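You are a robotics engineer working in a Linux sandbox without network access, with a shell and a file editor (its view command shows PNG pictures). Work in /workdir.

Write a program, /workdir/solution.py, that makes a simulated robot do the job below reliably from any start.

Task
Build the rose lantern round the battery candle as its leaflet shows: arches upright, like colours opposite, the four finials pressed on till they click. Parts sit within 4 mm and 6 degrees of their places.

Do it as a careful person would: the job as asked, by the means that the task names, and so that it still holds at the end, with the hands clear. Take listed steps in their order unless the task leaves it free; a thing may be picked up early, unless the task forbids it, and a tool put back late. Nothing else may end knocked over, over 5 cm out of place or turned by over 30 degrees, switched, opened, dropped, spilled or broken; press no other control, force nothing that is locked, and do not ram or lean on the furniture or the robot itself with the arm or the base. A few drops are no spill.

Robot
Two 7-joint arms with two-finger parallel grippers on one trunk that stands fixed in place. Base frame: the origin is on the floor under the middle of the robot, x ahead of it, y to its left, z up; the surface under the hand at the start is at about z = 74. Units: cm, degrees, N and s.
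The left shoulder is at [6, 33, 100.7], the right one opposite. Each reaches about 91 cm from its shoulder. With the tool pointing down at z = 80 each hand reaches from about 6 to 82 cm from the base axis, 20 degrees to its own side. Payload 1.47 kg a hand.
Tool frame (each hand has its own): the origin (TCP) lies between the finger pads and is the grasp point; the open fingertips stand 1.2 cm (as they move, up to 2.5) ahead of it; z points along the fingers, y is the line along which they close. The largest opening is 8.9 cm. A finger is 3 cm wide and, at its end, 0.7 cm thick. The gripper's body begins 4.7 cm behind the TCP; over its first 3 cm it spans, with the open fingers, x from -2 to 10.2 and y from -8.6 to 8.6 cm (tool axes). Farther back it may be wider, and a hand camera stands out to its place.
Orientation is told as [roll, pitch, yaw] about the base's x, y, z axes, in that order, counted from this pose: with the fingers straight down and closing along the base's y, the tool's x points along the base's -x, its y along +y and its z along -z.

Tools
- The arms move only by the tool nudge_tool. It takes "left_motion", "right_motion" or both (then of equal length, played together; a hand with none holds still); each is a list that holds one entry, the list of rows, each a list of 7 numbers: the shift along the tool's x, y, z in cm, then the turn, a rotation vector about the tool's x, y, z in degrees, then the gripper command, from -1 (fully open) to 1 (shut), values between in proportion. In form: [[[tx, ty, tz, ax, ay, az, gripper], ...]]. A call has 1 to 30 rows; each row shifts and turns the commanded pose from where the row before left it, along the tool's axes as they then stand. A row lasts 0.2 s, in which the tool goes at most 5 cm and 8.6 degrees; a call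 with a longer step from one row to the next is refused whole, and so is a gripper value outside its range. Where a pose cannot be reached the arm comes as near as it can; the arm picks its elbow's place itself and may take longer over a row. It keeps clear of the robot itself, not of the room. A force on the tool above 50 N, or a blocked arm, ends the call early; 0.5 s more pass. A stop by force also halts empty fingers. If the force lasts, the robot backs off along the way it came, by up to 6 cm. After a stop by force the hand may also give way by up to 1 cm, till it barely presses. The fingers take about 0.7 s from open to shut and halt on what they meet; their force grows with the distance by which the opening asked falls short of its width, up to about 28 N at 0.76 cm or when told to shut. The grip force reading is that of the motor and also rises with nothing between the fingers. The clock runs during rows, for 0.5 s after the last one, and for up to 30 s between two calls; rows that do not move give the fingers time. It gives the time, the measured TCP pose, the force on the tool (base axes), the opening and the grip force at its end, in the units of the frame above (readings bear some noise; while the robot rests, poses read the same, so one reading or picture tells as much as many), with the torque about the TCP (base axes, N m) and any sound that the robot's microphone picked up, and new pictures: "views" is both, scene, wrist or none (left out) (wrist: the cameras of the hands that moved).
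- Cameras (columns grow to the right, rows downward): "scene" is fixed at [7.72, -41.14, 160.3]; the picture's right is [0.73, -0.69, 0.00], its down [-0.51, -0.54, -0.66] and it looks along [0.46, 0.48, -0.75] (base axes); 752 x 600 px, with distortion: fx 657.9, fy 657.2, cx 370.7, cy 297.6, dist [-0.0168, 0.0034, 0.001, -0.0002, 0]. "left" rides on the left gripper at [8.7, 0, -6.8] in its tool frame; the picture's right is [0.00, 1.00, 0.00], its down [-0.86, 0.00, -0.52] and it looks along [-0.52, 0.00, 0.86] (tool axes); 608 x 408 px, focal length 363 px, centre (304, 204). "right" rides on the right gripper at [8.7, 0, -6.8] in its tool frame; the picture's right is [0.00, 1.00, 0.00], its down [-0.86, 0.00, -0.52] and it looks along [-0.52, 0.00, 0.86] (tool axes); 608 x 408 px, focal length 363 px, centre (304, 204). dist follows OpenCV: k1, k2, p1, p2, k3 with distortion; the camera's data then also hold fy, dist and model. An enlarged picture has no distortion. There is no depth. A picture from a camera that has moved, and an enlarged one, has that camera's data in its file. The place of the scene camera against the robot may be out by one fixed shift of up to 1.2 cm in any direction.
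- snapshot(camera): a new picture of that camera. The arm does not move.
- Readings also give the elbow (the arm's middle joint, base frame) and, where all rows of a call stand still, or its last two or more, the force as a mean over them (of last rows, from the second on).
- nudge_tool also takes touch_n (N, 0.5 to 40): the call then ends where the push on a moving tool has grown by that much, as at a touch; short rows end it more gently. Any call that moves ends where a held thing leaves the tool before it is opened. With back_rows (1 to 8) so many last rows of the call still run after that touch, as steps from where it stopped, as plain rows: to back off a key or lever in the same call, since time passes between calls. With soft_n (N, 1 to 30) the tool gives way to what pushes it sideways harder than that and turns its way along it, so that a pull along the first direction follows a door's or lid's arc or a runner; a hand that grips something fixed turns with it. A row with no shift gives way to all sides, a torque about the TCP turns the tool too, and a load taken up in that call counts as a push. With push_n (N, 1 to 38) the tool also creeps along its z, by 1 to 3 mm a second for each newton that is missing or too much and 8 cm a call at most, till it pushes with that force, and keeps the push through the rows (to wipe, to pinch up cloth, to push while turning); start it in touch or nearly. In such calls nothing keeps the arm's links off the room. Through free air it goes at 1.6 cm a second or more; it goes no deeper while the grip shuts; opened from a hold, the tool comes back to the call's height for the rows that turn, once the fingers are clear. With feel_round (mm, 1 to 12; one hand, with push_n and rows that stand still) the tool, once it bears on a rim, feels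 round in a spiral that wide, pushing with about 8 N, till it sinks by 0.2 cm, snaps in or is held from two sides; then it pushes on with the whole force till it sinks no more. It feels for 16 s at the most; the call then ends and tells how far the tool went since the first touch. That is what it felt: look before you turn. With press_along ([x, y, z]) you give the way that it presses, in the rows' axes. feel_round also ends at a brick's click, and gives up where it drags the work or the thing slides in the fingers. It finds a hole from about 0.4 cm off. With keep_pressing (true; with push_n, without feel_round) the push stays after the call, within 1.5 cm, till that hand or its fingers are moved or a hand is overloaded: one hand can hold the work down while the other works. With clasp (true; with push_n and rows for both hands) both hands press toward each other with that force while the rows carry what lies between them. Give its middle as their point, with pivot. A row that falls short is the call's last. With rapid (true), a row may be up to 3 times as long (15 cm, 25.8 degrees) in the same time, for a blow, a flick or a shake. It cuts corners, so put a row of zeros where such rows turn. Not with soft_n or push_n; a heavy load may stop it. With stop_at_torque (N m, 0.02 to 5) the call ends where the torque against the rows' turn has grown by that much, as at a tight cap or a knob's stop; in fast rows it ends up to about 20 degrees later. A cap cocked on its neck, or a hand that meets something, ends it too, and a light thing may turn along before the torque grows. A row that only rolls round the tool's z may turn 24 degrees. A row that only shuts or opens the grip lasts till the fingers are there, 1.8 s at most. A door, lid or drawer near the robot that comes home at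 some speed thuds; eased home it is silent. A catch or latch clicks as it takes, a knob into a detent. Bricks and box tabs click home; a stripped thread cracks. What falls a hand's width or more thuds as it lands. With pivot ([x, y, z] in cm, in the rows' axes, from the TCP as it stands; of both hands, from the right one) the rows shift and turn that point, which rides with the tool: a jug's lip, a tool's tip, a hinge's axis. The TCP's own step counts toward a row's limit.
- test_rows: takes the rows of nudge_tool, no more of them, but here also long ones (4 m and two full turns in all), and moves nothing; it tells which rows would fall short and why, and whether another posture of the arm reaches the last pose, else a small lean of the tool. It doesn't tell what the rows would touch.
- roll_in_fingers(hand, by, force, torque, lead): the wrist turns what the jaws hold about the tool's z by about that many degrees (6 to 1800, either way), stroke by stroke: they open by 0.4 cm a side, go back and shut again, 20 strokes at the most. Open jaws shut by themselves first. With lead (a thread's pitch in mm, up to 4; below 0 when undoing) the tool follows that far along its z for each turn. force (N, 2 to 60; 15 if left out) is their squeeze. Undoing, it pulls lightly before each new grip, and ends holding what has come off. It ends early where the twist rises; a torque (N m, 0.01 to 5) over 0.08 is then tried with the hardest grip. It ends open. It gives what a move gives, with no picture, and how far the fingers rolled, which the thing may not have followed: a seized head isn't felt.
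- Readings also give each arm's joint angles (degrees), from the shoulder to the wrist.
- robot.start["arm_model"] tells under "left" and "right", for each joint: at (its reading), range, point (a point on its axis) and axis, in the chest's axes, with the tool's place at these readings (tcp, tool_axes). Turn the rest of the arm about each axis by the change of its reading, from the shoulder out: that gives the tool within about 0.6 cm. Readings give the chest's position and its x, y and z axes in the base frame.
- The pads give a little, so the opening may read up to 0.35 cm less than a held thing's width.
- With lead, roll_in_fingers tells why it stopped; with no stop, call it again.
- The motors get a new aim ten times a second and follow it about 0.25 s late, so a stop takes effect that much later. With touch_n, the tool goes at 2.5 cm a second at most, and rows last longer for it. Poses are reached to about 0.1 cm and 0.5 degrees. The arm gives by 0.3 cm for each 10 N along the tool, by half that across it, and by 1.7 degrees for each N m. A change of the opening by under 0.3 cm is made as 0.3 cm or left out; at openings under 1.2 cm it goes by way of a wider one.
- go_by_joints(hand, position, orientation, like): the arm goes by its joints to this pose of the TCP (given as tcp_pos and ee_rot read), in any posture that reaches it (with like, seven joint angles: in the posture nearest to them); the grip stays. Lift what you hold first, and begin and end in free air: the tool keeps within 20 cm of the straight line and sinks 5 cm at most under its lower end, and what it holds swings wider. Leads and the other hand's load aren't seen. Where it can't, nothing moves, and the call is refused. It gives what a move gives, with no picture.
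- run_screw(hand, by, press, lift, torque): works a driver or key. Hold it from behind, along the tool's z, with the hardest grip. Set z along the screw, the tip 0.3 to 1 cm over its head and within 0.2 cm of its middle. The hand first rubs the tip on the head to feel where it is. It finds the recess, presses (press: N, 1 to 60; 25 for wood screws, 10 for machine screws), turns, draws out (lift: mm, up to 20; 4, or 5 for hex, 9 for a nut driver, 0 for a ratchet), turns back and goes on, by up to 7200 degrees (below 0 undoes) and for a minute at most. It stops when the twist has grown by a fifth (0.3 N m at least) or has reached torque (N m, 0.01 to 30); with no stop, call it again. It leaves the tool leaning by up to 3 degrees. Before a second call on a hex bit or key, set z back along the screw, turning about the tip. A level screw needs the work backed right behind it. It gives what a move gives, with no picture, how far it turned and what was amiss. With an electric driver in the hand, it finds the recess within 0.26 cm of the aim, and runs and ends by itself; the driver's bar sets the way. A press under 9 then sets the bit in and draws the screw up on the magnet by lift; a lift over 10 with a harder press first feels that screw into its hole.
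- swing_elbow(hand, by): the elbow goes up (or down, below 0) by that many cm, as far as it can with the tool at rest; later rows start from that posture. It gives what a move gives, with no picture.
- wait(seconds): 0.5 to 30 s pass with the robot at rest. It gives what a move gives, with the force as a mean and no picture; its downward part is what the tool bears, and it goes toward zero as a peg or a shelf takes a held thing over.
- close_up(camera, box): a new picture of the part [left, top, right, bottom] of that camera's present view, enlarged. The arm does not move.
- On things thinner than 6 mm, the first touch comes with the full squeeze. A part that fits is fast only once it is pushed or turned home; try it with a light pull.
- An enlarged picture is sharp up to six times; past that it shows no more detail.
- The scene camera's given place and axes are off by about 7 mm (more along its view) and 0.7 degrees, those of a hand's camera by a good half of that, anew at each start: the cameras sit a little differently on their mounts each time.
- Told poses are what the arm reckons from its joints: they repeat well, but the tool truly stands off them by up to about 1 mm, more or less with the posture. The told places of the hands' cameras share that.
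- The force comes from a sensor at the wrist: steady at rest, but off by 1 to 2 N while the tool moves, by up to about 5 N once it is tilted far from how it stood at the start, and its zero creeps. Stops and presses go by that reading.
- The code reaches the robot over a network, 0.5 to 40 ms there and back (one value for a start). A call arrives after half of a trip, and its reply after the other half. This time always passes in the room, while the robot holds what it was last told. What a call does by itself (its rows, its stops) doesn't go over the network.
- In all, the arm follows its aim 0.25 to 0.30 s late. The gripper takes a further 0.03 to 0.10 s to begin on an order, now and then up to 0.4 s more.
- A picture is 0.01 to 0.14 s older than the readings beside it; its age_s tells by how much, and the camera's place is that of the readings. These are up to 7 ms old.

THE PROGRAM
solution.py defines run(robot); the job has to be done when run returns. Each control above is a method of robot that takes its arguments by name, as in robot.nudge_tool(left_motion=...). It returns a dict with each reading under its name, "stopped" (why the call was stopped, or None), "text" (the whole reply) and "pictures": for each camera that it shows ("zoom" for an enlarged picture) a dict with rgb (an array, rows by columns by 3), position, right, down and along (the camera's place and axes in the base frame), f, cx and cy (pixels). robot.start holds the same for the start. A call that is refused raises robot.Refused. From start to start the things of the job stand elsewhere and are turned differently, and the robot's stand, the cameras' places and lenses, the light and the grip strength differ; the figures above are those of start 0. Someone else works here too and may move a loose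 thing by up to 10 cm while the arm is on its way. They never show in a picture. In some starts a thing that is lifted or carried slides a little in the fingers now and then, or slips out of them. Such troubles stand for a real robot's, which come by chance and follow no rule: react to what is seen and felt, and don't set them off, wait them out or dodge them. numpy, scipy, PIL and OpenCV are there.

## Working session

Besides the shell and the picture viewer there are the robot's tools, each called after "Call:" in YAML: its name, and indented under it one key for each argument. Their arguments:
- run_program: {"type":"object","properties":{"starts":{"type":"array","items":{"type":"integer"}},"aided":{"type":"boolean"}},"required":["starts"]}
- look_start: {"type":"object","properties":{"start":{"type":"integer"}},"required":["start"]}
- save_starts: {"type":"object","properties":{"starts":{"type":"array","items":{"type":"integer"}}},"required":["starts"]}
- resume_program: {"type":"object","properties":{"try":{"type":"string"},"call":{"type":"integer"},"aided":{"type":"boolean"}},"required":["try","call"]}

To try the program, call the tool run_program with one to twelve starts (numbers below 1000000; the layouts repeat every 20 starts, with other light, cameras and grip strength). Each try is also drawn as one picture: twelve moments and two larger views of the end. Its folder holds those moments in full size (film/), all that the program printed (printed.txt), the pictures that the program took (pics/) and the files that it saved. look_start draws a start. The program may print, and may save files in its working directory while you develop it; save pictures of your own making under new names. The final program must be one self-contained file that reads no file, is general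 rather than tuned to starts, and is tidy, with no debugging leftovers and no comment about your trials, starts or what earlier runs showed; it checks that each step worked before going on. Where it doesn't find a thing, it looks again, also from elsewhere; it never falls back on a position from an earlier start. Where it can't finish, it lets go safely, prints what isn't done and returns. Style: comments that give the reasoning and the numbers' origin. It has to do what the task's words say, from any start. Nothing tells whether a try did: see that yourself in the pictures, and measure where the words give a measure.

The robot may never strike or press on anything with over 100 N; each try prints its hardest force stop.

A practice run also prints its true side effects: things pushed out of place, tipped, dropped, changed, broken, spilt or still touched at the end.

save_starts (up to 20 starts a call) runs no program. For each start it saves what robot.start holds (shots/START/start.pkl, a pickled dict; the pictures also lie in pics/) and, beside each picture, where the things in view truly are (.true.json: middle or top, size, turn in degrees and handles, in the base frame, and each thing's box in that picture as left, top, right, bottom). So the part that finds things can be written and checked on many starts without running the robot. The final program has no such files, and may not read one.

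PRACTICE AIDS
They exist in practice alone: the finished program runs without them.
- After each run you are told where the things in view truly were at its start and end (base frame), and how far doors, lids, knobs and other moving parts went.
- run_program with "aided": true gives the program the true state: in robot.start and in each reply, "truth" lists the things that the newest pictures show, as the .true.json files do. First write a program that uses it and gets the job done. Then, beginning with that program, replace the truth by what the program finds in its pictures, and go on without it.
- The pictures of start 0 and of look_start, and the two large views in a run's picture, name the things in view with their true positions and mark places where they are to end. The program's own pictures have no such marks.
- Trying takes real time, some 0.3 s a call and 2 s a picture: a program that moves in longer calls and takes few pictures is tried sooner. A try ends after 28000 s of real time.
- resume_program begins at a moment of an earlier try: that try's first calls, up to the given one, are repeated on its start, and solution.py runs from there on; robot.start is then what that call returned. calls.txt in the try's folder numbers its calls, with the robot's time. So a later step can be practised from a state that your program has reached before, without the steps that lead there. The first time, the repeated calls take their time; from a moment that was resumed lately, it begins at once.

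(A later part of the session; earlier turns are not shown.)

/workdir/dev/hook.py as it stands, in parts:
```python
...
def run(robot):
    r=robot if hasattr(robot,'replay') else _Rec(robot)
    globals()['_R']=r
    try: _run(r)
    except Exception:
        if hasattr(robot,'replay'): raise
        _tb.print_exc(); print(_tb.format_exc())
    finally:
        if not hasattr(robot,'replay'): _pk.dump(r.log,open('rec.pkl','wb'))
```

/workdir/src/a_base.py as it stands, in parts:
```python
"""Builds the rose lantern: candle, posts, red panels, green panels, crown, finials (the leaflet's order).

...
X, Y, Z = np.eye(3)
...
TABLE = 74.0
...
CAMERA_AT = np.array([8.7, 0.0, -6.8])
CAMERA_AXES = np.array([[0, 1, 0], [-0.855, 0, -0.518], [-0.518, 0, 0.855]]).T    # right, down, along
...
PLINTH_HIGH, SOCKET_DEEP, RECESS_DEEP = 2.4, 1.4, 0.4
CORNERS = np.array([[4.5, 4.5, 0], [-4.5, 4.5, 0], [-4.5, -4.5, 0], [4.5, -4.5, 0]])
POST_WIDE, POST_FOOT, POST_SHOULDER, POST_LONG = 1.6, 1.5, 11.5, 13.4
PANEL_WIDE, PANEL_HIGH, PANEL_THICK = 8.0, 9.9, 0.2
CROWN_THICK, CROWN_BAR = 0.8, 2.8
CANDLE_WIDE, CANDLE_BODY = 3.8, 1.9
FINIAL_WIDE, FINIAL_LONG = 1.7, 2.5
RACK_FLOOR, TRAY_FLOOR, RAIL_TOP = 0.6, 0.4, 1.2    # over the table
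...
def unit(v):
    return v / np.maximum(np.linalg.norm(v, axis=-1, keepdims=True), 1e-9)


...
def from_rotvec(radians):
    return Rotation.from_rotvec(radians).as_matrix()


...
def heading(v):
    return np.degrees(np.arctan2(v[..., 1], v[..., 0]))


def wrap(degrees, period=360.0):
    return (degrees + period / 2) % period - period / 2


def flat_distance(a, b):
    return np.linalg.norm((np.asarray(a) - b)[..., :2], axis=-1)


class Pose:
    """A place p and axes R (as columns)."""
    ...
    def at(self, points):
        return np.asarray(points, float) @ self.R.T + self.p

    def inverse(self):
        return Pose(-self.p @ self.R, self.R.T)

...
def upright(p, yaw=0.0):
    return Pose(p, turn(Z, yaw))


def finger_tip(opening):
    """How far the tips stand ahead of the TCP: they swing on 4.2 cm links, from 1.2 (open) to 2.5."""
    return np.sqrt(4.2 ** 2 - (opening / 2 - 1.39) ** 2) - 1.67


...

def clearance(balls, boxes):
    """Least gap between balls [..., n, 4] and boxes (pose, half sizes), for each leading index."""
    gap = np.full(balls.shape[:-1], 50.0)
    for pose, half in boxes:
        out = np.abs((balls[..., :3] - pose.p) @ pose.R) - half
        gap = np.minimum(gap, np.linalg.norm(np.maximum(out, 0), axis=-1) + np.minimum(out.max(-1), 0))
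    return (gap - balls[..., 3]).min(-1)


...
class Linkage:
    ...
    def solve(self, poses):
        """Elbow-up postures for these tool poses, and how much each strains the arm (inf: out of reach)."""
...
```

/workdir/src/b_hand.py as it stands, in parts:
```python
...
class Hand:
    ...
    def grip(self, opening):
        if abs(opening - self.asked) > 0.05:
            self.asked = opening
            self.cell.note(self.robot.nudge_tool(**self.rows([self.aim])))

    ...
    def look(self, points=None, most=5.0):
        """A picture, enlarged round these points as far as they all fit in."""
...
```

View /workdir/tmp/a.png

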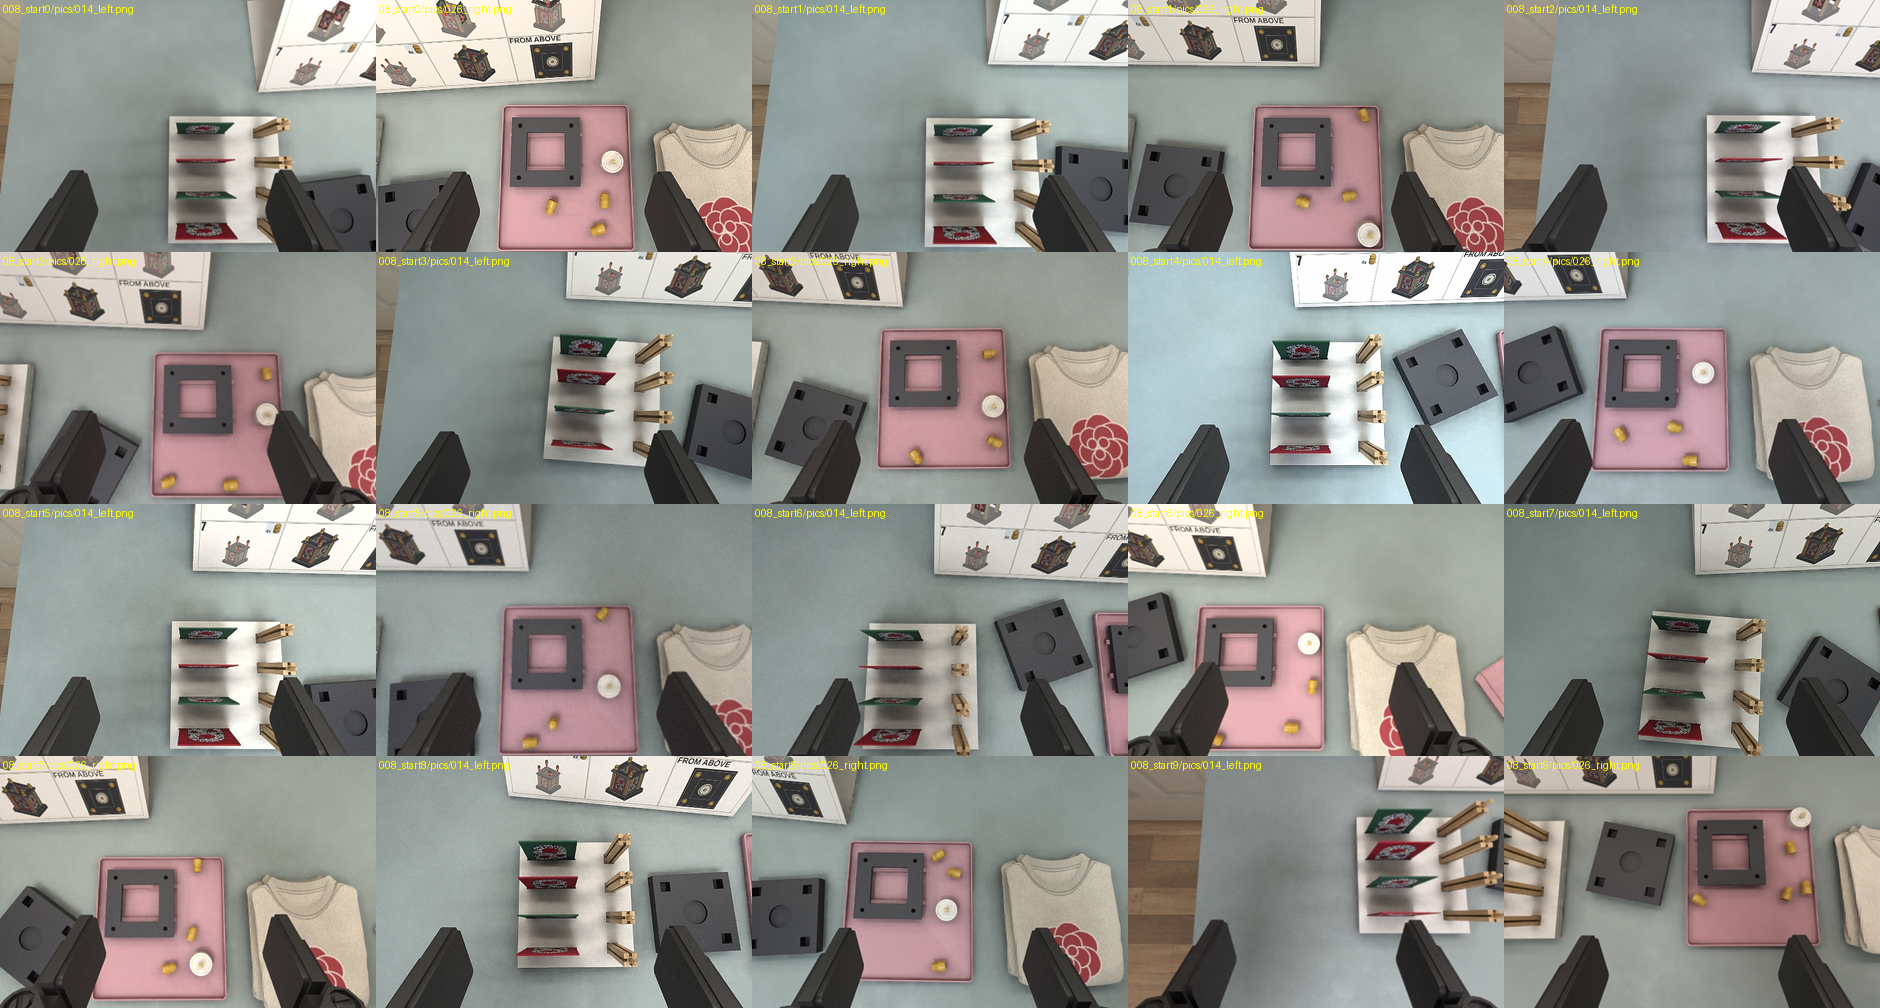

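```bash
cd /workdir && ls runs/007_start9 runs/006_start4 runs/009_start19; cat runs/008_start0/printed.txt; find / -name "rec.pkl" 2>/dev/null | head; cat runs/008_start0/pics/014_left.json; python - <<'E'
import pickle
s=pickle.load(open('shots/0/start.pkl','rb')); print(s.keys()); print(s['text'][:1500])
E
```

```text
runs/006_start4:
calls.txt
film
film.png
log.pkl
pics
printed.txt
solution.py

runs/007_start9:
calls.txt
film
film.png
pics
printed.txt
solution.py

runs/009_start19:
calls.txt
film
film.png
pics
printed.txt
solution.py
{"position": [60.27, 24.94, 114.81], "right": [0.0007, -1.0, 0.0025], "down": [-0.9875, -0.0012, -0.1573], "along": [0.1573, -0.0024, -0.9875], "f": 362.6, "cx": 304.0, "cy": 204.0, "age_s": 0.022}dict_keys(['stopped', 'text', 'time_s', 'left_tcp_pos', 'left_ee_rot', 'left_ft_force', 'left_moment', 'left_gripper_width', 'left_finger_force', 'left_joint angles', 'left_elbow', 'right_tcp_pos', 'right_ee_rot', 'right_ft_force', 'right_moment', 'right_gripper_width', 'right_finger_force', 'right_joint angles', 'right_elbow', 'chest position', 'chest axes', 'pictures', 'arm_model'])
time_s: 0.0
left_tcp_pos: [45.05, 66.76, 103.04]
left_ee_rot: [0.0, -0.1, 0.0]
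left_ft_force: [0.0, 0.0, 0.0]
left_moment: [0.0, 0.0, 0.0]
left_gripper_width: 8.89
left_finger_force: 0.0
left_joint angles: [-29.8, 7.4, -11.9, 97.7, 1.6, 74.9, 138.0]
left_elbow: [13.22, 38.4, 129.1]
right_tcp_pos: [55.59, -33.07, 100.75]
right_ee_rot: [0.0, 0.0, 0.0]
right_ft_force: [0.0, 0.0, 0.0]
right_moment: [0.0, 0.0, 0.0]
right_gripper_width: 8.89
right_finger_force: 0.0
right_joint angles: [105.5, -35.9, -86.4, 103.7, -36.3, 81.0, -153.4]
right_elbow: [15.59, -47.91, 124.6]
chest position: [-0.01, 0.01, 100.71]
chest axes: [[1.0, 0.0004, 0.0], [-0.0004, 1.0, 0.0], [0.0, 0.0, 1.0]]
```

```bash
cd /workdir && sed -i "s/hasattr(robot,'replay')/(getattr(robot,'replay',None) is True)/g" dev/hook.py && cat > dev/data.py <<'E'
import json,glob,numpy as np
from PIL import Image
def pic(f):
    d=json.load(open(f[:-4]+'.json')); d['rgb']=np.array(Image.open(f).convert('RGB')); d['file']=f; return d
def survey(k):
    r=glob.glob('/workdir/runs/00[89]_start%d'%k)[0]
    return {s:[pic(f) for f in sorted(glob.glob(r+'/pics/*_%s.png'%s))[1:]] for s in('left','right')}
def truth(k):
    out={}
    for f in glob.glob('/workdir/shots/%d/pics/*.true.json'%k):
        for t in json.load(open(f))['things']: out[(t['name'],tuple(t['centre']))]=t
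    return list(out.values())
def px(p,P):
    R=np.stack([p['right'],p['down'],p['along']],1); C=(np.array(P)-p['position'])@R
    return np.array([p['cx'],p['cy']])-.5+p['f']*C[...,:2]/C[...,2:]
E
cat > tmp/c.py <<'E'
import sys; sys.path.insert(0,'dev')
from data import *
import cv2
g=np.stack(np.meshgrid(np.arange(32,45.),np.arange(-30,30.),[74.]),-1).reshape(-1,3)
rows={}
for k in range(20):
    S=survey(k); T=truth(k); line=''
    for s in S:
        cs=[]
        for p in S[s]:
            uv=px(p,g).round().astype(int); ok=(uv[:,0]>=0)&(uv[:,0]<608)&(uv[:,1]>=0)&(uv[:,1]<408)&((uv[:,1]<260)|(abs(uv[:,0]-304)<110))
            if ok.sum()>30: cs.append(np.median(p['rgb'][uv[ok,1],uv[ok,0]],0))
        line+=' | '+' '.join(str(c.astype(int)) for c in cs)
        tab=np.mean(cs,0)
        for p in S[s]:
            im=cv2.GaussianBlur(p['rgb'].astype(np.float32),(0,0),.8)/tab*[135,150,150]
            for t in T:
                c=np.array(t['centre']); n=t['name']; a=np.radians(t['yaw']); ex=np.array([np.cos(a),np.sin(a),0]); ey=np.array([-ex[1],ex[0],0])
                pts={'finial':[c],'lantern plinth':[c+[0,0,1.2]+3.2*ex],'lantern crown':[c+[0,0,.4]+4.5*ex],'battery candle':[c+1.2*ex,c-1.2*ex],'grooved post':[c+[0,0,3]],
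                 'red window panel':[c+[0,0,4]+3*ex],'green window panel':[c+[0,0,4]+3*ex],'lantern parts tray':[c+[-7,2,0]],'panel rack':[c+[0,-2,1]],'folded cream t-shirt':[c+[5,4,2]]}.get(n,[])
                for q in pts:
                    u,v=px(p,q).round().astype(int)
                    if 0<=u<608 and 0<=v<260: rows.setdefault(n,[]).append(im[v,u])
    print(k,line)
for n,v in rows.items():
    v=np.array(v,np.float32); h=cv2.cvtColor(v[None]/255,cv2.COLOR_RGB2HSV)[0]
    print(n,len(v),np.median(v,0).round(),'H',np.percentile((h[:,0]+60)%360-60,[5,25,50,75,95]).round(),'S',np.percentile(h[:,1],[5,25,50,75,95]).round(2),'V',np.percentile(h[:,2]*255,[5,25,50,75,95]).round())
E
python tmp/c.py
```

```text
0  | [164 174 171] [166 176 173] | [176 183 175] [170 177 169]
1  | [160 177 178] [159 175 175] | [148 158 155] [165 176 174]
2  | [161 172 176] [165 177 180] | [145 150 148] [136 142 139]
3  | [156 170 170] [148 161 160] | [170 179 174] [171 180 176]
4  | [193 220 229] [182 208 216] | [146 161 165] [159 175 179]
5  | [178 192 191] [179 193 191] | [145 155 155] [148 159 160]
6  | [163 176 175] [164 176 175] | [172 180 173] [176 185 177]
7  | [140 153 150] [150 163 160] | [170 177 170] [168 175 169]
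8  | [179 191 190] [162 173 170] | [157 171 169] [177 193 191]
9  | [163 170 171] [175 182 183] | [149 153 148] [133 138 133]
10  | [155 172 173] [159 177 177] | [151 166 169] [143 158 162]
11  | [146 157 156] [161 173 171] | [159 176 176] [150 166 166]
12  | [164 172 168] [156 163 159] | [188 202 199] [200 214 212]
13  | [147 160 155] [149 162 156] | [179 196 195] [161 177 177]
14  | [153 169 167] [174 192 190] | [167 170 164] [164 168 162]
15  | [167 173 167] [173 180 172] | [166 179 181] [168 181 185]
16  | [155 163 163] [171 181 180] | [182 182 174] [170 170 162]
17  | [158 170 166] [154 164 160] | [172 184 184] [167 180 180]
18  | [163 175 174] [173 185 183] | [160 184 188] [141 162 166]
19  | [158 169 167] [157 168 166] | [152 161 156] [153 162 157]
lantern plinth 85 [66. 68. 71.] H [191. 204. 210. 214. 219.] S [0.03 0.05 0.06 0.08 0.09] V [62. 68. 71. 75. 80.]
grooved post 197 [118. 101.  74.] H [34. 35. 36. 37. 39.] S [0.31 0.35 0.38 0.42 0.59] V [ 50.  91. 118. 138. 174.]
red window panel 86 [92. 30. 39.] H [-16.  -9.  -8.  -6. 140.] S [0.03 0.41 0.68 0.74 0.77] V [ 64.  83.  92. 112. 153.]
green window panel 79 [30. 55. 44.] H [112. 150. 152. 155. 158.] S [0.05 0.34 0.45 0.48 0.5 ] V [ 39.  50.  55.  68. 115.]
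lantern crown 73 [68. 71. 72.] H [180. 195. 205. 210. 218.] S [0.02 0.04 0.05 0.06 0.08] V [62. 68. 72. 75. 82.]
battery candle 84 [194. 197. 190.] H [  8.  62.  79. 106. 186.] S [0.02 0.03 0.05 0.06 0.12] V [150. 183. 197. 208. 222.]
finial 140 [168. 138.  63.] H [39. 42. 43. 44. 45.] S [0.45 0.58 0.62 0.65 0.67] V [118. 151. 168. 179. 196.]
lantern parts tray 31 [168. 133. 140.] H [-15. -14. -12. -10.  38.] S [0.2  0.21 0.21 0.22 0.58] V [136. 162. 168. 177. 186.]
panel rack 20 [165. 168. 163.] H [ 56.  74.  91. 102. 109.] S [0.02 0.03 0.03 0.04 0.06] V [142. 160. 168. 186. 189.]
```

```bash
cd /workdir && cat > src/c_shapes.py <<'E'


# ---------------------------------------------------------------- the parts

class Shape:
    """A kind of part: the edges and turned profiles that show in pictures, and the boxes that it fills."""

    def __init__(self, colour, grip, turns):
        self.colour, self.grip = colour, grip       # grip: its width between the fingers
        self.turns = np.arange(0, 360, turns)       # turns about its z that leave it alike
        self.lines, self.lathes, self.boxes, self.solid = np.zeros((0, 6)), [], [], []

    def line(self, a, b, step=0.4):
        way = np.subtract(b, a, dtype=float)
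        length = np.linalg.norm(way)
        u = np.linspace(0.1, length - 0.1, max(2, int(length / step) + 1))[:, None]    # corners are left out
        self.lines = np.vstack([self.lines, np.hstack([a + u * unit(way), 0 * u + unit(way)])])

    def outline(self, corners, step=0.4):
        for a, b in zip(corners, np.roll(corners, 1, 0)):
            self.line(a, b, step)

    def square(self, middle, half, step=0.4):
        self.outline(middle + CORNERS * half / 4.5, step)

    def ring(self, middle, radius, count):
        a = np.arange(count) * 2 * np.pi / count
        out = np.c_[np.cos(a), np.sin(a), 0 * a]
        self.lines = np.vstack([self.lines, np.hstack([middle + radius * out, np.cross(Z, out)])])

    def box(self, low, high, solid=True):
        """Only solid boxes hide things; the others merely bound something round."""
        self.boxes.append((Pose(np.add(low, high) / 2), np.subtract(high, low) / 2))
        if solid:
            self.solid.append(self.boxes[-1])

    def edges(self, eye):
        """Points and directions [n, 6] of the edges and outlines as seen from there (own frame)."""
        found = [self.lines]
        a = np.arange(28) * 2 * np.pi / 28
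        round_ = np.c_[np.cos(a), np.sin(a), 0 * a]
        for profile in self.lathes:    # (radius, height) from the bottom up
            normals = unit(np.diff(profile, axis=0)[:, ::-1] * [1, -1])
            for p, q, n in zip(profile, profile[1:], normals):
                # A cone's outline lies where its normal is square to the line of sight.
                sight = eye - p[1] * Z
                c = (n[0] * p[0] - n[1] * sight[2]) / (n[0] * np.hypot(*sight[:2]) + 1e-9)
                count = int(np.linalg.norm(q - p) / 0.14)
                for side in (-1, 1) if abs(c) < 1 and count else ():
                    out = turn(Z, heading(sight) + side * np.degrees(np.arccos(c)))[:, 0]
                    r, z = (p + (q - p) * (np.arange(count)[:, None] + 0.5) / count).T
                    way = unit((q - p)[0] * out + (q - p)[1] * Z)
                    found.append(np.hstack([np.outer(r, out) + np.outer(z, Z), np.tile(way, (count, 1))]))
            for p, n, m in zip(profile[1:], normals, normals[1:]):
                # A convex rim is an outline where one of its faces turns away; a sharp one shows anyway.
                points = p[0] * round_ + p[1] * Z
                facing = [((k[0] * round_ + k[1] * Z) * (eye - points)).sum(1) > 0 for k in (n, m)]
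                shown = facing[0] | facing[1] if n @ m < 0.3 else facing[0] ^ facing[1]
                if n[0] * m[1] > n[1] * m[0]:
                    found.append(np.hstack([points, np.cross(Z, round_)])[shown])
        return np.vstack(found)

    def corners(self):
        signs = np.array(list(itertools.product((-1, 1), repeat=3)))
        return np.vstack([pose.at(signs * half) for pose, half in self.boxes])

    def balls_at(self, pose):
        balls = []
        for box, half in self.boxes:
            radius = min(half.min(), 0.9)
            spans = [np.linspace(radius - h, h - radius, int(np.ceil((h - radius) / 0.6)) + 1) for h in half]
            balls += [[*(pose @ box).at(p), radius] for p in itertools.product(*spans)]
        return np.array(balls)


def make_shapes():
    """Origins lie in the middle of the underside (the plinth's in its top), z up, y along the grip."""
    plinth = Shape("dark", 13, 90)
    plinth.box([-6.5, -6.5, -PLINTH_HIGH], [6.5, 6.5, 0])
    plinth.square(0 * Z, 6.5)
    plinth.square(-PLINTH_HIGH * Z, 6.5, 0.8)
    plinth.ring(0 * Z, 2.01, 24)

    crown = Shape("dark", CROWN_BAR, 90)
    for z in (0, CROWN_THICK):
        crown.square(z * Z, 6, 0.4 if z else 0.8)
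        crown.square(z * Z, 6 - CROWN_BAR, 0.4 if z else 0.8)
    for s in (-1, 1):
        middle = s * (6 - CROWN_BAR / 2)
        crown.box([middle - CROWN_BAR / 2, -6, 0], [middle + CROWN_BAR / 2, 6, CROWN_THICK])
        crown.box([-6, middle - CROWN_BAR / 2, 0], [6, middle + CROWN_BAR / 2, CROWN_THICK])
    for corner in CORNERS:
        plinth.square(corner, 0.835, 0.3)
        crown.ring(corner + CROWN_THICK * Z, 0.38, 12)

    post, h = Shape("wood", POST_WIDE, 90), POST_WIDE / 2
    post.box([-h, -h, 0], [h, h, POST_SHOULDER])
    post.box([-0.32, -0.32, POST_SHOULDER], [0.32, 0.32, POST_LONG], solid=False)
    post.square(0.08 * Z, h, 0.15)
    post.lathes.append(np.array([(0.32, POST_SHOULDER), (0.32, POST_LONG - 0.4), (0.11, POST_LONG), (0, POST_LONG)]))
    for R in (turn(Z, a) for a in post.turns):
        post.line(R @ [h, h, 0.1], R @ [h, h, POST_SHOULDER], 0.5)
        for s in (-1, 1):    # the groove's lips, and the shoulder beside them
            post.line(R @ [h, s * 0.18, POST_FOOT], R @ [h, s * 0.18, POST_SHOULDER], 1.0)
            post.line(R @ [h, s * 0.18, POST_SHOULDER], R @ [h, s * h, POST_SHOULDER], 0.2)

    panels, w, t = [Shape("red", PANEL_THICK, 180), Shape("green", PANEL_THICK, 180)], PANEL_WIDE / 2, PANEL_THICK / 2
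    for panel in panels:
        panel.box([-w, -t, 0], [w, t, PANEL_HIGH])
        for y in (-t, t):
            panel.outline(np.array([[-w, y, 0], [w, y, 0], [w, y, PANEL_HIGH], [-w, y, PANEL_HIGH]]))

    candle, r = Shape("pale", CANDLE_WIDE, 30), CANDLE_WIDE / 2
    candle.box([-r, -r, 0], [r, r, 2 * CANDLE_BODY], solid=False)
    candle.solid.append((Pose(CANDLE_BODY / 2 * Z), np.array([0.85 * r, 0.85 * r, CANDLE_BODY / 2])))
    candle.lathes.append(np.array([(0, 0), (r, 0), (r, CANDLE_BODY), (0, CANDLE_BODY)]))

    finial, r = Shape("gold", FINIAL_WIDE, 30), FINIAL_WIDE / 2
    finial.box([-r, -r, 0], [r, r, FINIAL_LONG], solid=False)
    finial.solid.append((Pose(Z), np.array([0.5, 0.5, 1.0])))
    finial.lathes.append(np.array([(0, 0), (0.75, 0), (r, 0.1), (r, 1.1), (0.7, 1.4), (r, 1.8), (0.6, 2.3),
                                   (0, FINIAL_LONG)]))
    return plinth, candle, post, *panels, crown, finial


PLINTH, CANDLE, POST, RED, GREEN, CROWN, FINIAL = make_shapes()
NAMES = {PLINTH: "plinth", CANDLE: "candle", POST: "post", RED: "red panel", GREEN: "green panel", CROWN: "crown",
         FINIAL: "finial"}


class Part:
    """One part and where it is believed to be."""

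    def __init__(self, shape, pose):
        self.shape, self.pose, self.name = shape, pose, NAMES[shape]

    def boxes(self, solid=False):
        return [(self.pose @ box, half) for box, half in (self.shape.solid if solid else self.shape.boxes)]

    def corners(self):
        return self.pose.at(self.shape.corners())

    @property
    def middle(self):
        return self.corners().mean(0)
E
cat > src/d_vision.py <<'E'


# ---------------------------------------------------------------- seeing

def hidden(eye, points, boxes):
    """Whether a box lies between the eye and each point. Boxes shrink a hair so as not to hide their own faces."""
    result = np.zeros(len(points), bool)
    for pose, half in boxes:
        start, way = (eye - pose.p) @ pose.R, (points - eye) @ pose.R + 1e-9
        a, b = (0.02 - half - start) / way, (half - 0.02 - start) / way
        enter, leave = np.minimum(a, b).max(1), np.maximum(a, b).min(1)
        result |= (enter < leave) & (enter < 1) & (leave > 0)
    return result


class View:
    """A picture of a hand's camera."""

    def __init__(self, picture, hand, hands):
        u, _, v = np.linalg.svd(np.stack([picture["right"], picture["down"], picture["along"]], 1))
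        self.told, self.hand = Pose(picture["position"], u @ v), hand
        self.f, self.centre = picture["f"], np.array([picture["cx"], picture["cy"]]) - 0.5
        self.rgb = picture["rgb"].astype(np.float32)
        self.size = np.array(self.rgb.shape[1::-1])
        self.slack = np.zeros(6)    # what the arm stands off its reading in this posture
        self.hands = [(h.pose @ box, half) for h in hands for box, half in hand_boxes(h.opening, h is not hand)]
        self.masks = {}

    @property
    def camera(self):
        off = self.hand.mount + self.slack
        return self.told @ Pose(off[:3], from_rotvec(off[3:]))

    def pixels(self, points):
        seen = self.camera.inverse().at(points)
        return self.centre + self.f * seen[..., :2] / np.maximum(seen[..., 2:], 0.1)

    def on_level(self, pixels, z):
        """Where the rays of these pixels meet that height."""
        camera, flat = self.camera, (np.asarray(pixels) - self.centre) / self.f
        rays = np.concatenate([flat, np.ones_like(flat[..., :1])], -1) @ camera.R.T
        return camera.p + rays * (z - camera.p[2]) / np.minimum(rays[..., 2:], -0.01)

    def shows(self, points, boxes=()):
        uv = self.pixels(points)
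        return (uv > 3).all(1) & (uv < self.size - 4).all(1) & ~hidden(self.camera.p, points, [*self.hands, *boxes])

    def mask(self, colour):
        """1 where the picture has that colour. Bounds lie midway between the kit's measured hues and saturations."""
        if not self.masks:
            balanced = cv2.GaussianBlur(self.rgb, (0, 0), 0.8) * self.hand.balance.astype(np.float32)
            hue, sat, value = cv2.split(cv2.cvtColor(balanced, cv2.COLOR_RGB2HSV))
            r, g, b = cv2.split(balanced / np.maximum(value, 1)[..., None])
            hue = wrap(hue)
            grid = np.stack(np.meshgrid(*(np.arange(2, n, 4) for n in self.size)), -1)
            free = ~hidden(self.camera.p, self.on_level(grid, TABLE).reshape(-1, 3), self.hands)
            free = cv2.erode(free.reshape(grid.shape[:2]).astype(np.uint8), np.ones((3, 3)))
            self.masks = {name: mask.astype(np.float32) for name, mask in dict(
                free=cv2.resize(free, tuple(self.size), interpolation=cv2.INTER_NEAREST),
                dark=(value < 102) & (sat < 0.25),
                pale=(value > 112) & (sat < 0.24) & (r - b > -0.04) & (r - g < 0.11),
                pink=(np.abs(hue + 12) < 18) & (sat > 0.13) & (sat < 0.42) & (value > 70),
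                wood=(np.abs(hue - 35) < 12) & (sat > 0.22) & (sat < 0.62) & (value > 40),
                gold=(np.abs(hue - 43) < 9) & (sat > 0.47) & (value > 45),
                red=(np.abs(hue + 9) < 14) & (sat > 0.45),
                green=(np.abs(hue - 150) < 22) & (sat > 0.27) & (value < 130)).items()}
        return self.masks[colour]


def sample(image, pixels):
    return cv2.remap(image, pixels.astype(np.float32), None, cv2.INTER_LINEAR)


class Freedom:
    """Parts that move as one in a fit, by about so many cm and degrees along and about a frame's axes."""

    def __init__(self, parts, shift, swing, frame=None):
        self.parts, self.frame = parts, frame or parts[0].pose
        self.sigma = np.r_[shift, np.radians(swing)]
        self.moved = np.zeros(6)

    def move(self, by):
        frame = self.frame @ Pose(by[:3], from_rotvec(by[3:]))
        for part in self.parts:
            part.pose = frame @ self.frame.inverse() @ part.pose
        self.frame, self.moved = frame, self.moved + by


class Edges:
    """A part's edges in one view: the contrast along short lines across them, and how poses would shift them."""
    STEPS = np.arange(-24, 25)
    SPAN = 18    # steps that make up the reach

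    def __init__(self, view, part, frame, boxes, reach):
        camera = view.camera
        edges = part.shape.edges(part.pose.inverse().at(camera.p))
        points, ways = part.pose.at(edges[:, :3]), edges[:, 3:] @ part.pose.R.T
        shown = view.shows(points, boxes) & (np.abs((unit(points - camera.p) * ways).sum(1)) < 0.99)
        points, ways, self.part, self.count = points[shown], ways[shown], part, shown.sum()
        if not self.count:
            return
        self.at, seen = view.pixels(points), camera.inverse().at(points)
        along = unit(view.pixels(points + 0.01 * ways) - self.at)
        self.across = along[:, ::-1] * [1, -1]
        self.scale = view.f / np.median(seen[:, 2])    # pixels per cm
        self.step = max(reach * self.scale, 2.2) / self.SPAN
        lines = self.at[:, None] + self.step * self.STEPS[:, None] * self.across[:, None]
        image = cv2.GaussianBlur(view.rgb, (0, 0), max(0.6 * self.step, 0.4))
        profile = np.mean([sample(image, lines + k * max(self.step, 1) * along[:, None]) for k in range(-2, 3)], 0)
        width = max(0.6 / self.step, 1.0)
        slope = ndimage.gaussian_filter1d(profile, width, axis=1, order=1, mode="nearest")
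        self.contrast = np.linalg.norm(slope, axis=2) * width * 2.5    # about the height of a sharp step
        # An edge counts only with the part's colour beside it, and a faint one nearly as much as a strong one.
        own = ndimage.maximum_filter1d(sample(view.mask(part.shape.colour), lines + 0), 2 * int(3 * width) + 1)
        self.merit = (0.25 + 0.75 * own) * self.contrast / (self.contrast + 10)
        self.merit *= ((lines > 1) & (lines < view.size - 2)).all(2)
        pull = np.c_[self.across, -(self.across * seen[:, :2]).sum(1) / seen[:, 2]] * view.f / seen[:, 2:]
        self.by_camera = -np.c_[pull, np.cross(seen, pull)]
        pull = pull @ camera.R.T @ frame.R
        self.by_part = np.c_[pull, np.cross(frame.inverse().at(points), pull)]

    def score(self, moves):
        k = np.clip(np.rint(moves @ self.by_part.T / self.step), self.STEPS[0], self.STEPS[-1]).astype(int)
        return self.merit[np.arange(self.count), k - self.STEPS[0]].sum(1)

    def nearest(self):
        """How many pixels each edge lies off the model, and that edge's merit."""
        c, rows = self.contrast, np.arange(self.count)
        peaks = self.merit[:, 1:-1] * (c[:, 1:-1] >= c[:, :-2]) * (c[:, 1:-1] > c[:, 2:])
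        k = (peaks * np.exp(-(self.STEPS[1:-1] / self.SPAN) ** 2)).argmax(1) + 1
        a, b, d = c[rows, k - 1], c[rows, k], c[rows, k + 1]
        fine = np.clip(0.5 * (a - d) / np.minimum(a - 2 * b + d, -1e-6), -1, 1)
        return (self.STEPS[k] + fine) * self.step, peaks[rows, k - 1]


def fit(views, freedoms, others=(), reach=0.8, slack=0.03, calibrate=False):
    """Moves the parts till their edges lie on those in the pictures; gives each part's share of edges found.

    A random search within the reach (cm) finds the right edges, then robust least squares settles on them.
    slack is how far a camera may stand off its reading; with calibrate its mount is fitted too.
    """
    parts = [part for freedom in freedoms for part in freedom.parts]
    chance = np.random.default_rng(0)

    def measure(chosen, within):
        boxes = [box for part in {*parts, *others} for box in part.boxes(solid=True)]
        found = [(i, j, Edges(view, part, freedom.frame, boxes, within)) for i, view in enumerate(views)
                 for j, freedom in enumerate(chosen) for part in freedom.parts]
        return [entry for entry in found if entry[2].count]

    for freedom, within in itertools.product(freedoms, (reach, reach / 2.5)):
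        edges = [entry[2] for entry in measure([freedom], within)]
        if not edges:
            continue
        best, spread = np.zeros(6), freedom.sigma * within / reach
        for _ in range(5):
            moves = np.vstack([best, best + spread * chance.standard_normal((700, 6))])
            cost = (((freedom.moved + moves) / freedom.sigma) ** 2).sum(1)
            best = moves[(sum(e.score(moves) for e in edges) / sum(e.count for e in edges) - 0.004 * cost).argmax()]
            spread = spread * 0.55
        freedom.move(best)

    slack = np.broadcast_to(slack, len(views))
    sigma = np.concatenate([f.sigma for f in freedoms] + [[s] * 3 + [s / 35] * 3 for s in slack]
                           + [[0.4] * 3 + [0.008] * 3 if calibrate else [1e-6] * 6])    # the mount's stated error
    for within in (0.3, 0.2, 0.12, 0.07) if calibrate else (0.14, 0.08, 0.06):
        entries = measure(freedoms, within)
        if not entries:
            return dict.fromkeys(parts, 0.0)
        rows = []
        for i, j, e in entries:
            J = np.zeros((e.count, len(sigma) // 6, 6))
            J[:, j], J[:, len(freedoms) + i], J[:, -1] = e.by_part, e.by_camera, e.by_camera
            rows.append(np.c_[J.reshape(e.count, -1), np.transpose(e.nearest()), np.full(e.count, e.step * e.SPAN)])
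        rows = np.vstack(rows)
        J, (off, merit, span) = rows[:, :-3], rows[:, -3:].T
        so_far = np.concatenate([f.moved for f in freedoms] + [v.slack for v in views] + [views[0].hand.mount * calibrate])
        change = np.zeros(len(sigma))
        for tolerance in (0.8, 0.5, 0.35, 0.25):
            weight = (merit / (0.2 * span) / (1 + ((off - J @ change) / (tolerance * span)) ** 2)) ** 2 / 2
            change = np.linalg.solve(J.T @ (J * weight[:, None]) + np.diag(sigma ** -2.0),
                                     J.T @ (weight * off) - so_far / sigma ** 2)
        change = change.reshape(-1, 6)
        for freedom, by in zip(freedoms, change):
            freedom.move(by)
        for view, by in zip(views, change[len(freedoms):]):
            view.slack += by
        views[0].hand.mount += change[-1]

    tally = {part: np.array([0.0, 4.0]) for part in parts}    # a part that hardly shows gets a low share
    for _, _, e in measure(freedoms, 0.1):
        off, merit = e.nearest()
        tally[e.part] += ((np.abs(off) < 0.6 + 0.035 * e.scale) & (merit > 0.3)).sum(), e.count
    return {part: found / count for part, (found, count) in tally.items()}


# ---------------------------------------------------------------- finding

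CELL = 0.25    # the maps' grain
GROUND = np.stack(np.meshgrid(np.arange(26, 92, CELL), np.arange(-62, 52, CELL), [0.0], indexing="ij"), -1)[:, :, 0]


def level_map(views, colour, heights):
    """For each spot over the table, the share of the looks at these heights that show the colour."""
    hits, looks = 0, 1e-3
    for view, z in itertools.product(views, heights):
        uv = view.pixels(GROUND + z * Z)
        hits = hits + sample(view.mask(colour) * view.mask("free"), uv)
        looks = looks + sample(view.mask("free"), uv)
    return (hits / looks).astype(np.float32)


def mean_at(level, offsets):
    """The map's mean over these offsets from each spot."""
    k = np.rint(np.asarray(offsets)[:, :2] / CELL).astype(int)
    half = np.abs(k).max()
    kernel = np.zeros((2 * half + 1,) * 2, np.float32)
    np.add.at(kernel, tuple((k + half).T), 1 / len(k))
    return cv2.filter2D(level, -1, kernel, borderType=cv2.BORDER_CONSTANT)


def circle(radius):
    return np.array([turn(Z, a)[:, 0] * radius for a in range(0, 360, 15)])


def best_spots(scores, yaws, least, apart, z):
    """Upright poses at the peaks of score maps (one for each yaw), the best first."""
    scores = np.array(scores)
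    top, poses = scores.max(0), []
    while top.max() > least and len(poses) < 12:
        # The middle of the peak's plateau.
        i = np.unravel_index(top.argmax(), top.shape)
        p = GROUND[(top > top[i] - 0.03) & (flat_distance(GROUND, GROUND[i]) < 1.2)].mean(0)
        poses.append(upright(p + z * Z, yaws[scores[:, i[0], i[1]].argmax()]))
        top[flat_distance(GROUND, p) < apart] = 0
    return poses


def find_squares(views, z, half, window):
    """Dark squares whose top is at that height, with or without a window."""
    dark, yaws = level_map(views, "dark", [z]), np.arange(0, 90, 5)
    side = np.c_[np.ones(9), np.linspace(-1, 1, 9), np.zeros(9)]
    rims = [np.vstack([side @ turn(Z, yaw + a).T for a in (0, 90, 180, 270)]) for yaw in yaws]
    middle = mean_at(dark, circle(2.6))
    odd = 0.6 * (middle if window else 1 - middle)
    return best_spots([mean_at(dark, rim * (half - 0.5)) - 0.7 * mean_at(dark, rim * (half + 0.7)) - odd
                       for rim in rims], yaws, 0.35, 9, z)


def find_candles(views):
    z = TABLE + TRAY_FLOOR
    pale = level_map(views, "pale", [z + CANDLE_BODY - 0.3])
    return best_spots([mean_at(pale, circle(1.4)) - 1.5 * mean_at(pale, circle(2.8))], [0], 0.4, 4, z)


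def find_posts(views):
    z = TABLE + RACK_FLOOR
    wood = level_map(views, "wood", z + np.array([3, 5, 7, 9, 11])) - 0.3 * level_map(views, "wood", [z + 15])
    return best_spots([mean_at(wood, circle(0.4))], [0], 0.5, 3.5, z)


def find_panels(views, colour):
    """The plain rim of a panel: its top and, lower down, its two sides."""
    z, yaws = TABLE + RACK_FLOOR, np.arange(0, 180, 4)
    top, sides = level_map(views, colour, [z + PANEL_HIGH - 0.5]), level_map(views, colour, z + np.array([4, 6, 8]))
    over = level_map(views, colour, [z + PANEL_HIGH + 2])
    ways = [turn(Z, yaw)[:, 0] for yaw in yaws]
    return best_spots([mean_at(0.6 * top - 0.3 * over, np.outer(np.linspace(-3.6, 3.6, 15), way))
                       + 0.4 * mean_at(sides, np.outer([-3.6, 3.6], way)) for way in ways], yaws, 0.4, 6, z)


def find_finials(views):
    """Only their places: which way they point takes a closer look."""
    gold = level_map(views, "gold", [TABLE + 1.1])
    return best_spots([mean_at(gold, circle(0.45)) - 0.8 * mean_at(gold, circle(1.9))], [0], 0.45, 1.6, TABLE)


def find_patches(views, colour, z):
    """The map's spots [n, 3] of each patch of that colour that is bigger than a hand."""
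    level = cv2.morphologyEx((level_map(views, colour, [z]) > 0.5).astype(np.uint8), cv2.MORPH_OPEN, np.ones((3, 3)))
    labels, count = ndimage.label(cv2.morphologyEx(level, cv2.MORPH_CLOSE, np.ones((5, 5))))
    return [spots for spots in (GROUND[labels == i + 1] for i in range(count)) if len(spots) * CELL ** 2 > 45]


def box_round(spots, high):
    (x, y), size, yaw = cv2.minAreaRect(spots[:, :2].astype(np.float32))
    return upright([x, y, TABLE + high / 2], yaw), np.r_[size, high] / 2
E
python - <<'E'
s=open('/workdir/src/a_base.py').read()
s=s.replace('''def clearance(balls, boxes):''','''def hand_boxes(opening, with_camera):
    """The hand as boxes (pose, half sizes) in the tool frame, for what it hides."""
    tip, half = finger_tip(opening), opening / 2
    boxes = [((0, 0, -17.4), (4.3, 5, 12.6))] + [((8.5, 0, -9), (3, 2.5, 3))] * with_camera
    for s in (-1, 1):
        boxes += [((0, s * (half + 0.47), tip - 2.55), (1.68, 0.47, 2.65)),
                  ((0, s * (half + 0.9), tip - 3.6), (1.0, 0.7, 2.6)),
                  ((0, s * (half + 2.4), tip - 6.4), (1.5, 2.8, 1.9))]
    return [(Pose(middle), np.array(size)) for middle, size in boxes]


def clearance(balls, boxes):''')
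open('/workdir/src/a_base.py','w').write(s)
E
cat > dev/off.py <<'E'
import sys; sys.path.insert(0,'/workdir/dev')
from data import *
exec(''.join(open('/workdir/src/'+f).read() for f in ('a_base.py','c_shapes.py','d_vision.py')))
class FH:
    def __init__(s,side): s.side=side; s.mount=np.zeros(6); s.balance=np.ones(3); s.opening=8.89; s.pose=None
def mkview(p,h,opening=8.89):
    u,_,v=np.linalg.svd(np.stack([p['right'],p['down'],p['along']],1)); ua,_,va=np.linalg.svd(CAMERA_AXES)
    h.pose=Pose(p['position'],u@v)@Pose(CAMERA_AT,ua@va).inverse(); h.opening=opening
    return View(p,h,[h])
def sviews(k):
    S=survey(k); out=[]
    g=np.stack(np.meshgrid(np.arange(32,45.),np.arange(-30,30.),[74.]),-1).reshape(-1,3)
    for s in S:
        h=FH(s); vs=[mkview(p,h) for p in S[s]]
        h.balance=np.array([135,150,150])/np.median(np.vstack([sample(v.rgb,v.pixels(g[v.shows(g)])[None])[0] for v in vs if v.shows(g).any()]),0)
        out+=vs
    return out
def draw(view,parts,others=(),scale=1):
    im=np.clip(view.rgb*1.25,0,255).astype(np.uint8); im=cv2.resize(im,None,fx=scale,fy=scale,interpolation=cv2.INTER_CUBIC)
    boxes=[b for p in {*parts,*others} for b in p.boxes(True)]
    for p in parts:
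        e=Edges(view,p,p.pose,boxes,.1)
        if not e.count: continue
        off,m=e.nearest(); ok=(np.abs(off)<.6+.035*e.scale)&(m>.3)
        for uv,o in zip(e.at,ok): cv2.circle(im,tuple(np.rint(((uv+.5)*scale-.5)*16).astype(int)),16,(0,255,0) if o else (255,0,255),-1,cv2.LINE_AA,4)
    return im
def sheet(ims,cols,out='/workdir/tmp/a.png'):
    ims=list(ims)+[ims[0]*0]*(-len(ims)%cols)
    Image.fromarray(np.vstack([np.hstack(ims[i:i+cols]) for i in range(0,len(ims),cols)])).save(out)
E
cat > tmp/d.py <<'E'
exec(open('dev/off.py').read())
import time
for k in range(20):
    V=sviews(k); T=truth(k); t0=time.time()
    F={'lantern plinth':find_squares(V,76.4,6.5,False),'lantern crown':find_squares(V,76.0,6,True),'battery candle':find_candles(V),'grooved post':find_posts(V),'red window panel':find_panels(V,'red'),'green window panel':find_panels(V,'green'),'finial':find_finials(V)}
    line='%d %.1fs'%(k,time.time()-t0)
    for n,ps in F.items():
        tt=[t for t in T if t['name']==n]; line+=' | '+n.split()[-1 if 'panel' not in n else 0]
        used=set()
        for p in ps:
            d=[flat_distance(p.p,np.array(t['centre'])) for t in tt]; i=int(np.argmin(d))
            if d[i]<2.5 and i not in used:
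                used.add(i); line+=' %.1f'%d[i]
                if 'panel' in n or 'lantern' in n: line+='/%d'%wrap(p.yaw-tt[i]['yaw'],90)
            else: line+=' X(%d,%d)'%tuple(p.p[:2])
        if len(used)<len(tt): line+=' MISS'
    print(line)
E
python tmp/d.py
```

```text
0 1.9s | plinth 0.2/-2 | crown 0.3/0 X(61,-31) X(49,-46) X(71,-21) X(85,-26) | candle 0.3 X(76,-28) X(46,-58) X(89,11) X(57,26) X(45,-45) X(63,26) | post X(35,51) 0.5 0.4 0.2 0.5 | red X(49,-49) 0.6/-2 0.4/-2 X(52,-43) | green 0.7/-2 0.5/-2 | finial 0.2 0.1 0.2 0.5
1 1.9s | plinth 0.2/1 | crown 0.4/0 X(61,-31) X(38,-48) X(84,-31) X(48,-45) | candle 0.3 X(78,-23) X(46,-58) X(45,-45) X(49,25) X(52,9) X(55,25) X(57,9) | post 0.3 0.4 X(35,51) 0.1 0.1 | red X(49,-48) 0.3/-2 0.4/2 | green 0.2/-2 0.3/-2 | finial 0.3 0.4 0.4 0.1
2 1.8s | plinth 0.5/-2 | crown 0.4/0 X(49,-50) X(39,-49) X(71,-26) | candle 0.7 X(76,-25) X(49,21) X(88,51) X(55,-58) X(76,51) X(46,-50) X(46,-59) | post X(61,50) X(57,50) X(53,50) X(49,50) X(38,51) X(42,50) X(69,50) X(35,51) 0.2 0.2 0.4 0.4 | red X(50,-52) 0.3/-2 0.3/-2 | green 0.4/-2 0.5/2 | finial 0.5 0.5 0.7 0.6
3 1.8s | plinth 0.1/2 | crown 0.1/0 X(53,-46) X(67,-31) | candle 0.2 X(72,-39) X(51,-45) X(52,-58) X(81,-15) X(53,10) X(54,26) | post 0.1 0.1 X(35,51) 0.5 0.0 X(31,-13) X(31,13) X(26,-60) X(26,-43) X(26,17) X(26,-16) X(89,9) | red 0.4/2 X(55,-49) 0.4/-1 | green 0.4/-1 0.4/2 | finial 0.3 0.5 0.3 0.4 X(91,8)
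4 1.8s | plinth 0.6/-3 | crown 0.6/0 X(67,-25) X(43,-45) | candle 0.6 X(51,-39) X(51,-52) X(82,-10) X(53,31) | post 0.2 0.1 0.1 0.2 X(31,-12) X(88,14) X(26,-16) | red 0.3/2 X(53,-43) 0.1/-2 X(59,-41) | green 0.1/-2 0.1/-2 X(68,21) | finial 0.6 0.4 0.8 0.3 X(90,13)
5 1.8s | plinth 0.3/1 | crown 0.3/0 X(62,-32) X(49,-46) | candle 0.3 X(46,-59) X(78,-16) X(46,-46) X(49,26) | post 0.2 X(35,51) 0.1 0.4 0.4 X(67,-31) | red X(49,-49) 0.5/2 0.1/2 X(50,-43) | green 0.1/2 0.3/-2 | finial 0.7 0.1 0.5 X(38,-23)
6 1.8s | plinth 0.5/1 | crown 0.5/0 X(83,20) X(39,-37) | candle 0.7 X(46,-47) X(46,-34) X(77,-13) X(57,36) X(52,35) | post 0.4 0.5 0.0 0.1 | red X(49,-39) 0.4/-2 0.1/2 | green 0.5/-2 0.5/-2 | finial 0.7 0.6 0.5 0.9
7 1.9s | plinth 0.5/0 | crown 0.5/0 X(39,-47) X(62,-26) X(84,19) | candle 0.4 X(46,-39) X(47,-52) X(79,-15) X(65,30) X(89,23) X(59,31) | post 0.5 0.6 0.3 0.3 | red X(49,-43) 0.4/7 0.3/0 | green 0.4/0 0.4/7 | finial 0.5 0.9 0.5 0.5
8 1.9s | plinth 0.6/-3 | crown 0.4/1 X(65,-25) X(52,-50) X(65,-40) | candle 0.3 X(50,-40) X(51,-53) X(89,16) X(57,31) X(89,25) X(79,-5) | post 0.4 0.4 0.2 0.2 X(32,13) X(30,-13) X(26,17) X(89,21) X(88,12) X(26,-16) | red 0.4/-2 X(53,-44) 0.2/-2 | green 0.3/-2 0.5/-5 | finial 0.6 0.4 0.4 0.6
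9 1.8s | plinth 0.4/2 X(53,39) | crown 0.7/0 X(60,-45) X(59,-56) X(60,-31) | candle 0.3 X(27,32) X(89,-27) X(58,15) X(84,-27) X(76,0) X(55,-56) | post X(62,48) X(57,49) X(53,50) X(66,47) X(49,50) X(66,51) X(38,51) X(42,50) X(69,49) X(72,45) X(29,0) X(73,51) MISS | red 0.4/2 0.3/-2 X(57,-53) | green 0.4/2 0.2/2 | finial 0.4 0.4 0.4 0.2
10 1.8s | plinth 0.3/-2 | crown 0.6/0 X(58,-46) X(71,-31) X(60,-35) | candle 0.4 X(89,-14) X(27,33) X(56,-45) X(56,-58) X(59,26) X(57,11) X(58,22) X(76,25) X(74,-38) | post 0.2 X(29,0) X(29,27) X(29,36) X(29,40) X(29,-42) X(29,-38) X(29,-34) X(29,-30) X(28,-26) X(32,13) X(32,-13) MISS | red 0.1/0 X(59,-49) 0.1/3 | green 0.1/3 0.2/0 X(72,16) | finial 0.3 0.5 0.5 0.2
11 1.8s | plinth 0.7/-4 | crown 0.8/0 X(66,-22) | candle 0.1 X(51,-48) X(70,34) X(81,-8) X(50,-35) X(69,17) X(89,32) X(55,37) | post 0.2 X(31,13) 0.2 0.1 0.1 X(30,-14) X(26,-17) X(26,17) | red 0.2/1 X(53,-40) 0.0/1 X(57,-36) | green 0.5/-3 0.5/-3 | finial 0.9 0.4 0.2 0.3
12 1.8s | plinth 0.2/-2 | crown 0.5/0 X(66,-26) | candle X(89,-15) 1.0 X(50,-40) X(51,-52) X(69,31) | post 0.2 0.2 0.3 0.1 X(31,-12) X(31,13) X(26,17) X(89,11) X(26,-16) | red 0.3/-2 X(53,-43) 0.3/-2 | green 0.3/-2 0.3/-2 X(68,21) | finial 0.3 0.7 0.3 0.3
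13 1.8s | plinth 0.3/0 | crown 0.4/0 X(62,-30) X(49,-46) | candle 0.6 X(47,-58) X(79,-22) X(46,-45) X(89,-21) X(57,26) X(52,26) X(89,18) X(88,-17) X(52,10) | post 0.1 X(35,51) 0.1 0.1 0.2 | red X(49,-49) 0.0/-2 0.6/-2 | green 0.3/-2 0.3/-2 | finial 0.4 0.3 0.5 0.4
14 1.8s | plinth 0.1/2 | crown 0.2/0 X(66,-26) | candle 0.1 X(50,-40) X(51,-53) X(78,-14) X(68,31) X(53,15) | post 0.2 0.1 0.1 0.3 X(31,-13) X(31,13) X(26,-17) X(26,16) | red 0.4/2 X(53,-44) 0.4/2 X(56,-39) | green 0.5/2 0.3/-2 | finial 0.3 0.6 0.3 0.2
15 1.9s | plinth 0.1/0 | crown 0.2/0 X(66,-31) X(53,-45) | candle 0.2 X(51,-45) X(51,-58) X(89,-18) X(53,25) X(72,-39) X(84,-19) X(53,9) X(73,10) | post X(35,51) 0.5 0.6 0.3 0.1 X(30,13) X(26,16) X(88,-9) X(89,4) X(31,-13) X(89,-15) | red 0.4/-2 X(55,-49) 0.4/-2 X(50,-45) | green 0.4/-2 0.4/-2 | finial 0.2 0.3 0.1 0.3 X(91,2)
16 1.8s | plinth 0.3/3 | crown 0.5/0 X(84,-20) X(50,-45) X(62,-22) X(61,-40) X(48,-55) | candle 0.1 X(46,-55) X(57,16) X(74,-22) X(48,0) X(52,16) X(62,15) X(62,0) | post X(62,47) X(57,50) X(62,50) X(53,50) X(49,50) X(38,51) X(42,50) X(46,50) X(68,47) X(70,51) X(35,51) 0.1 MISS | red 0.1/-2 X(49,-53) MISS | green 0.1/2 0.3/2 | finial 0.4 0.4 0.0 0.2
17 1.7s | plinth 0.4/-3 | crown 0.4/0 X(66,-26) X(53,-41) | candle 0.3 X(50,-40) X(79,-11) X(51,-53) X(89,-9) | post 0.4 0.4 0.4 0.2 X(32,12) X(26,17) X(26,-17) X(32,-13) X(88,14) | red 0.3/-2 X(53,-44) 0.7/2 | green 0.4/-2 0.3/-2 X(68,21) | finial 0.5 0.4 0.4 0.3 X(89,13)
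18 1.6s | plinth 0.4/-1 | crown 0.3/0 X(62,-21) | candle 0.3 X(76,-5) X(52,36) X(46,-48) X(46,-35) X(89,-8) X(63,36) | post 0.4 0.8 0.3 0.4 | red X(48,-40) 0.6/-2 0.8/-2 | green 0.6/-2 0.8/2 | finial 0.6 0.3 0.3 0.4
19 1.7s | plinth 0.5/3 | crown 0.4/0 X(61,-21) X(62,-2) | candle 0.4 X(74,-8) X(46,-47) X(45,-34) X(52,35) | post 0.2 0.2 0.3 0.2 | red X(48,-39) 0.1/-2 0.6/2 | green 0.3/-2 0.1/-2 | finial 0.4 0.5 0.4 0.3
```

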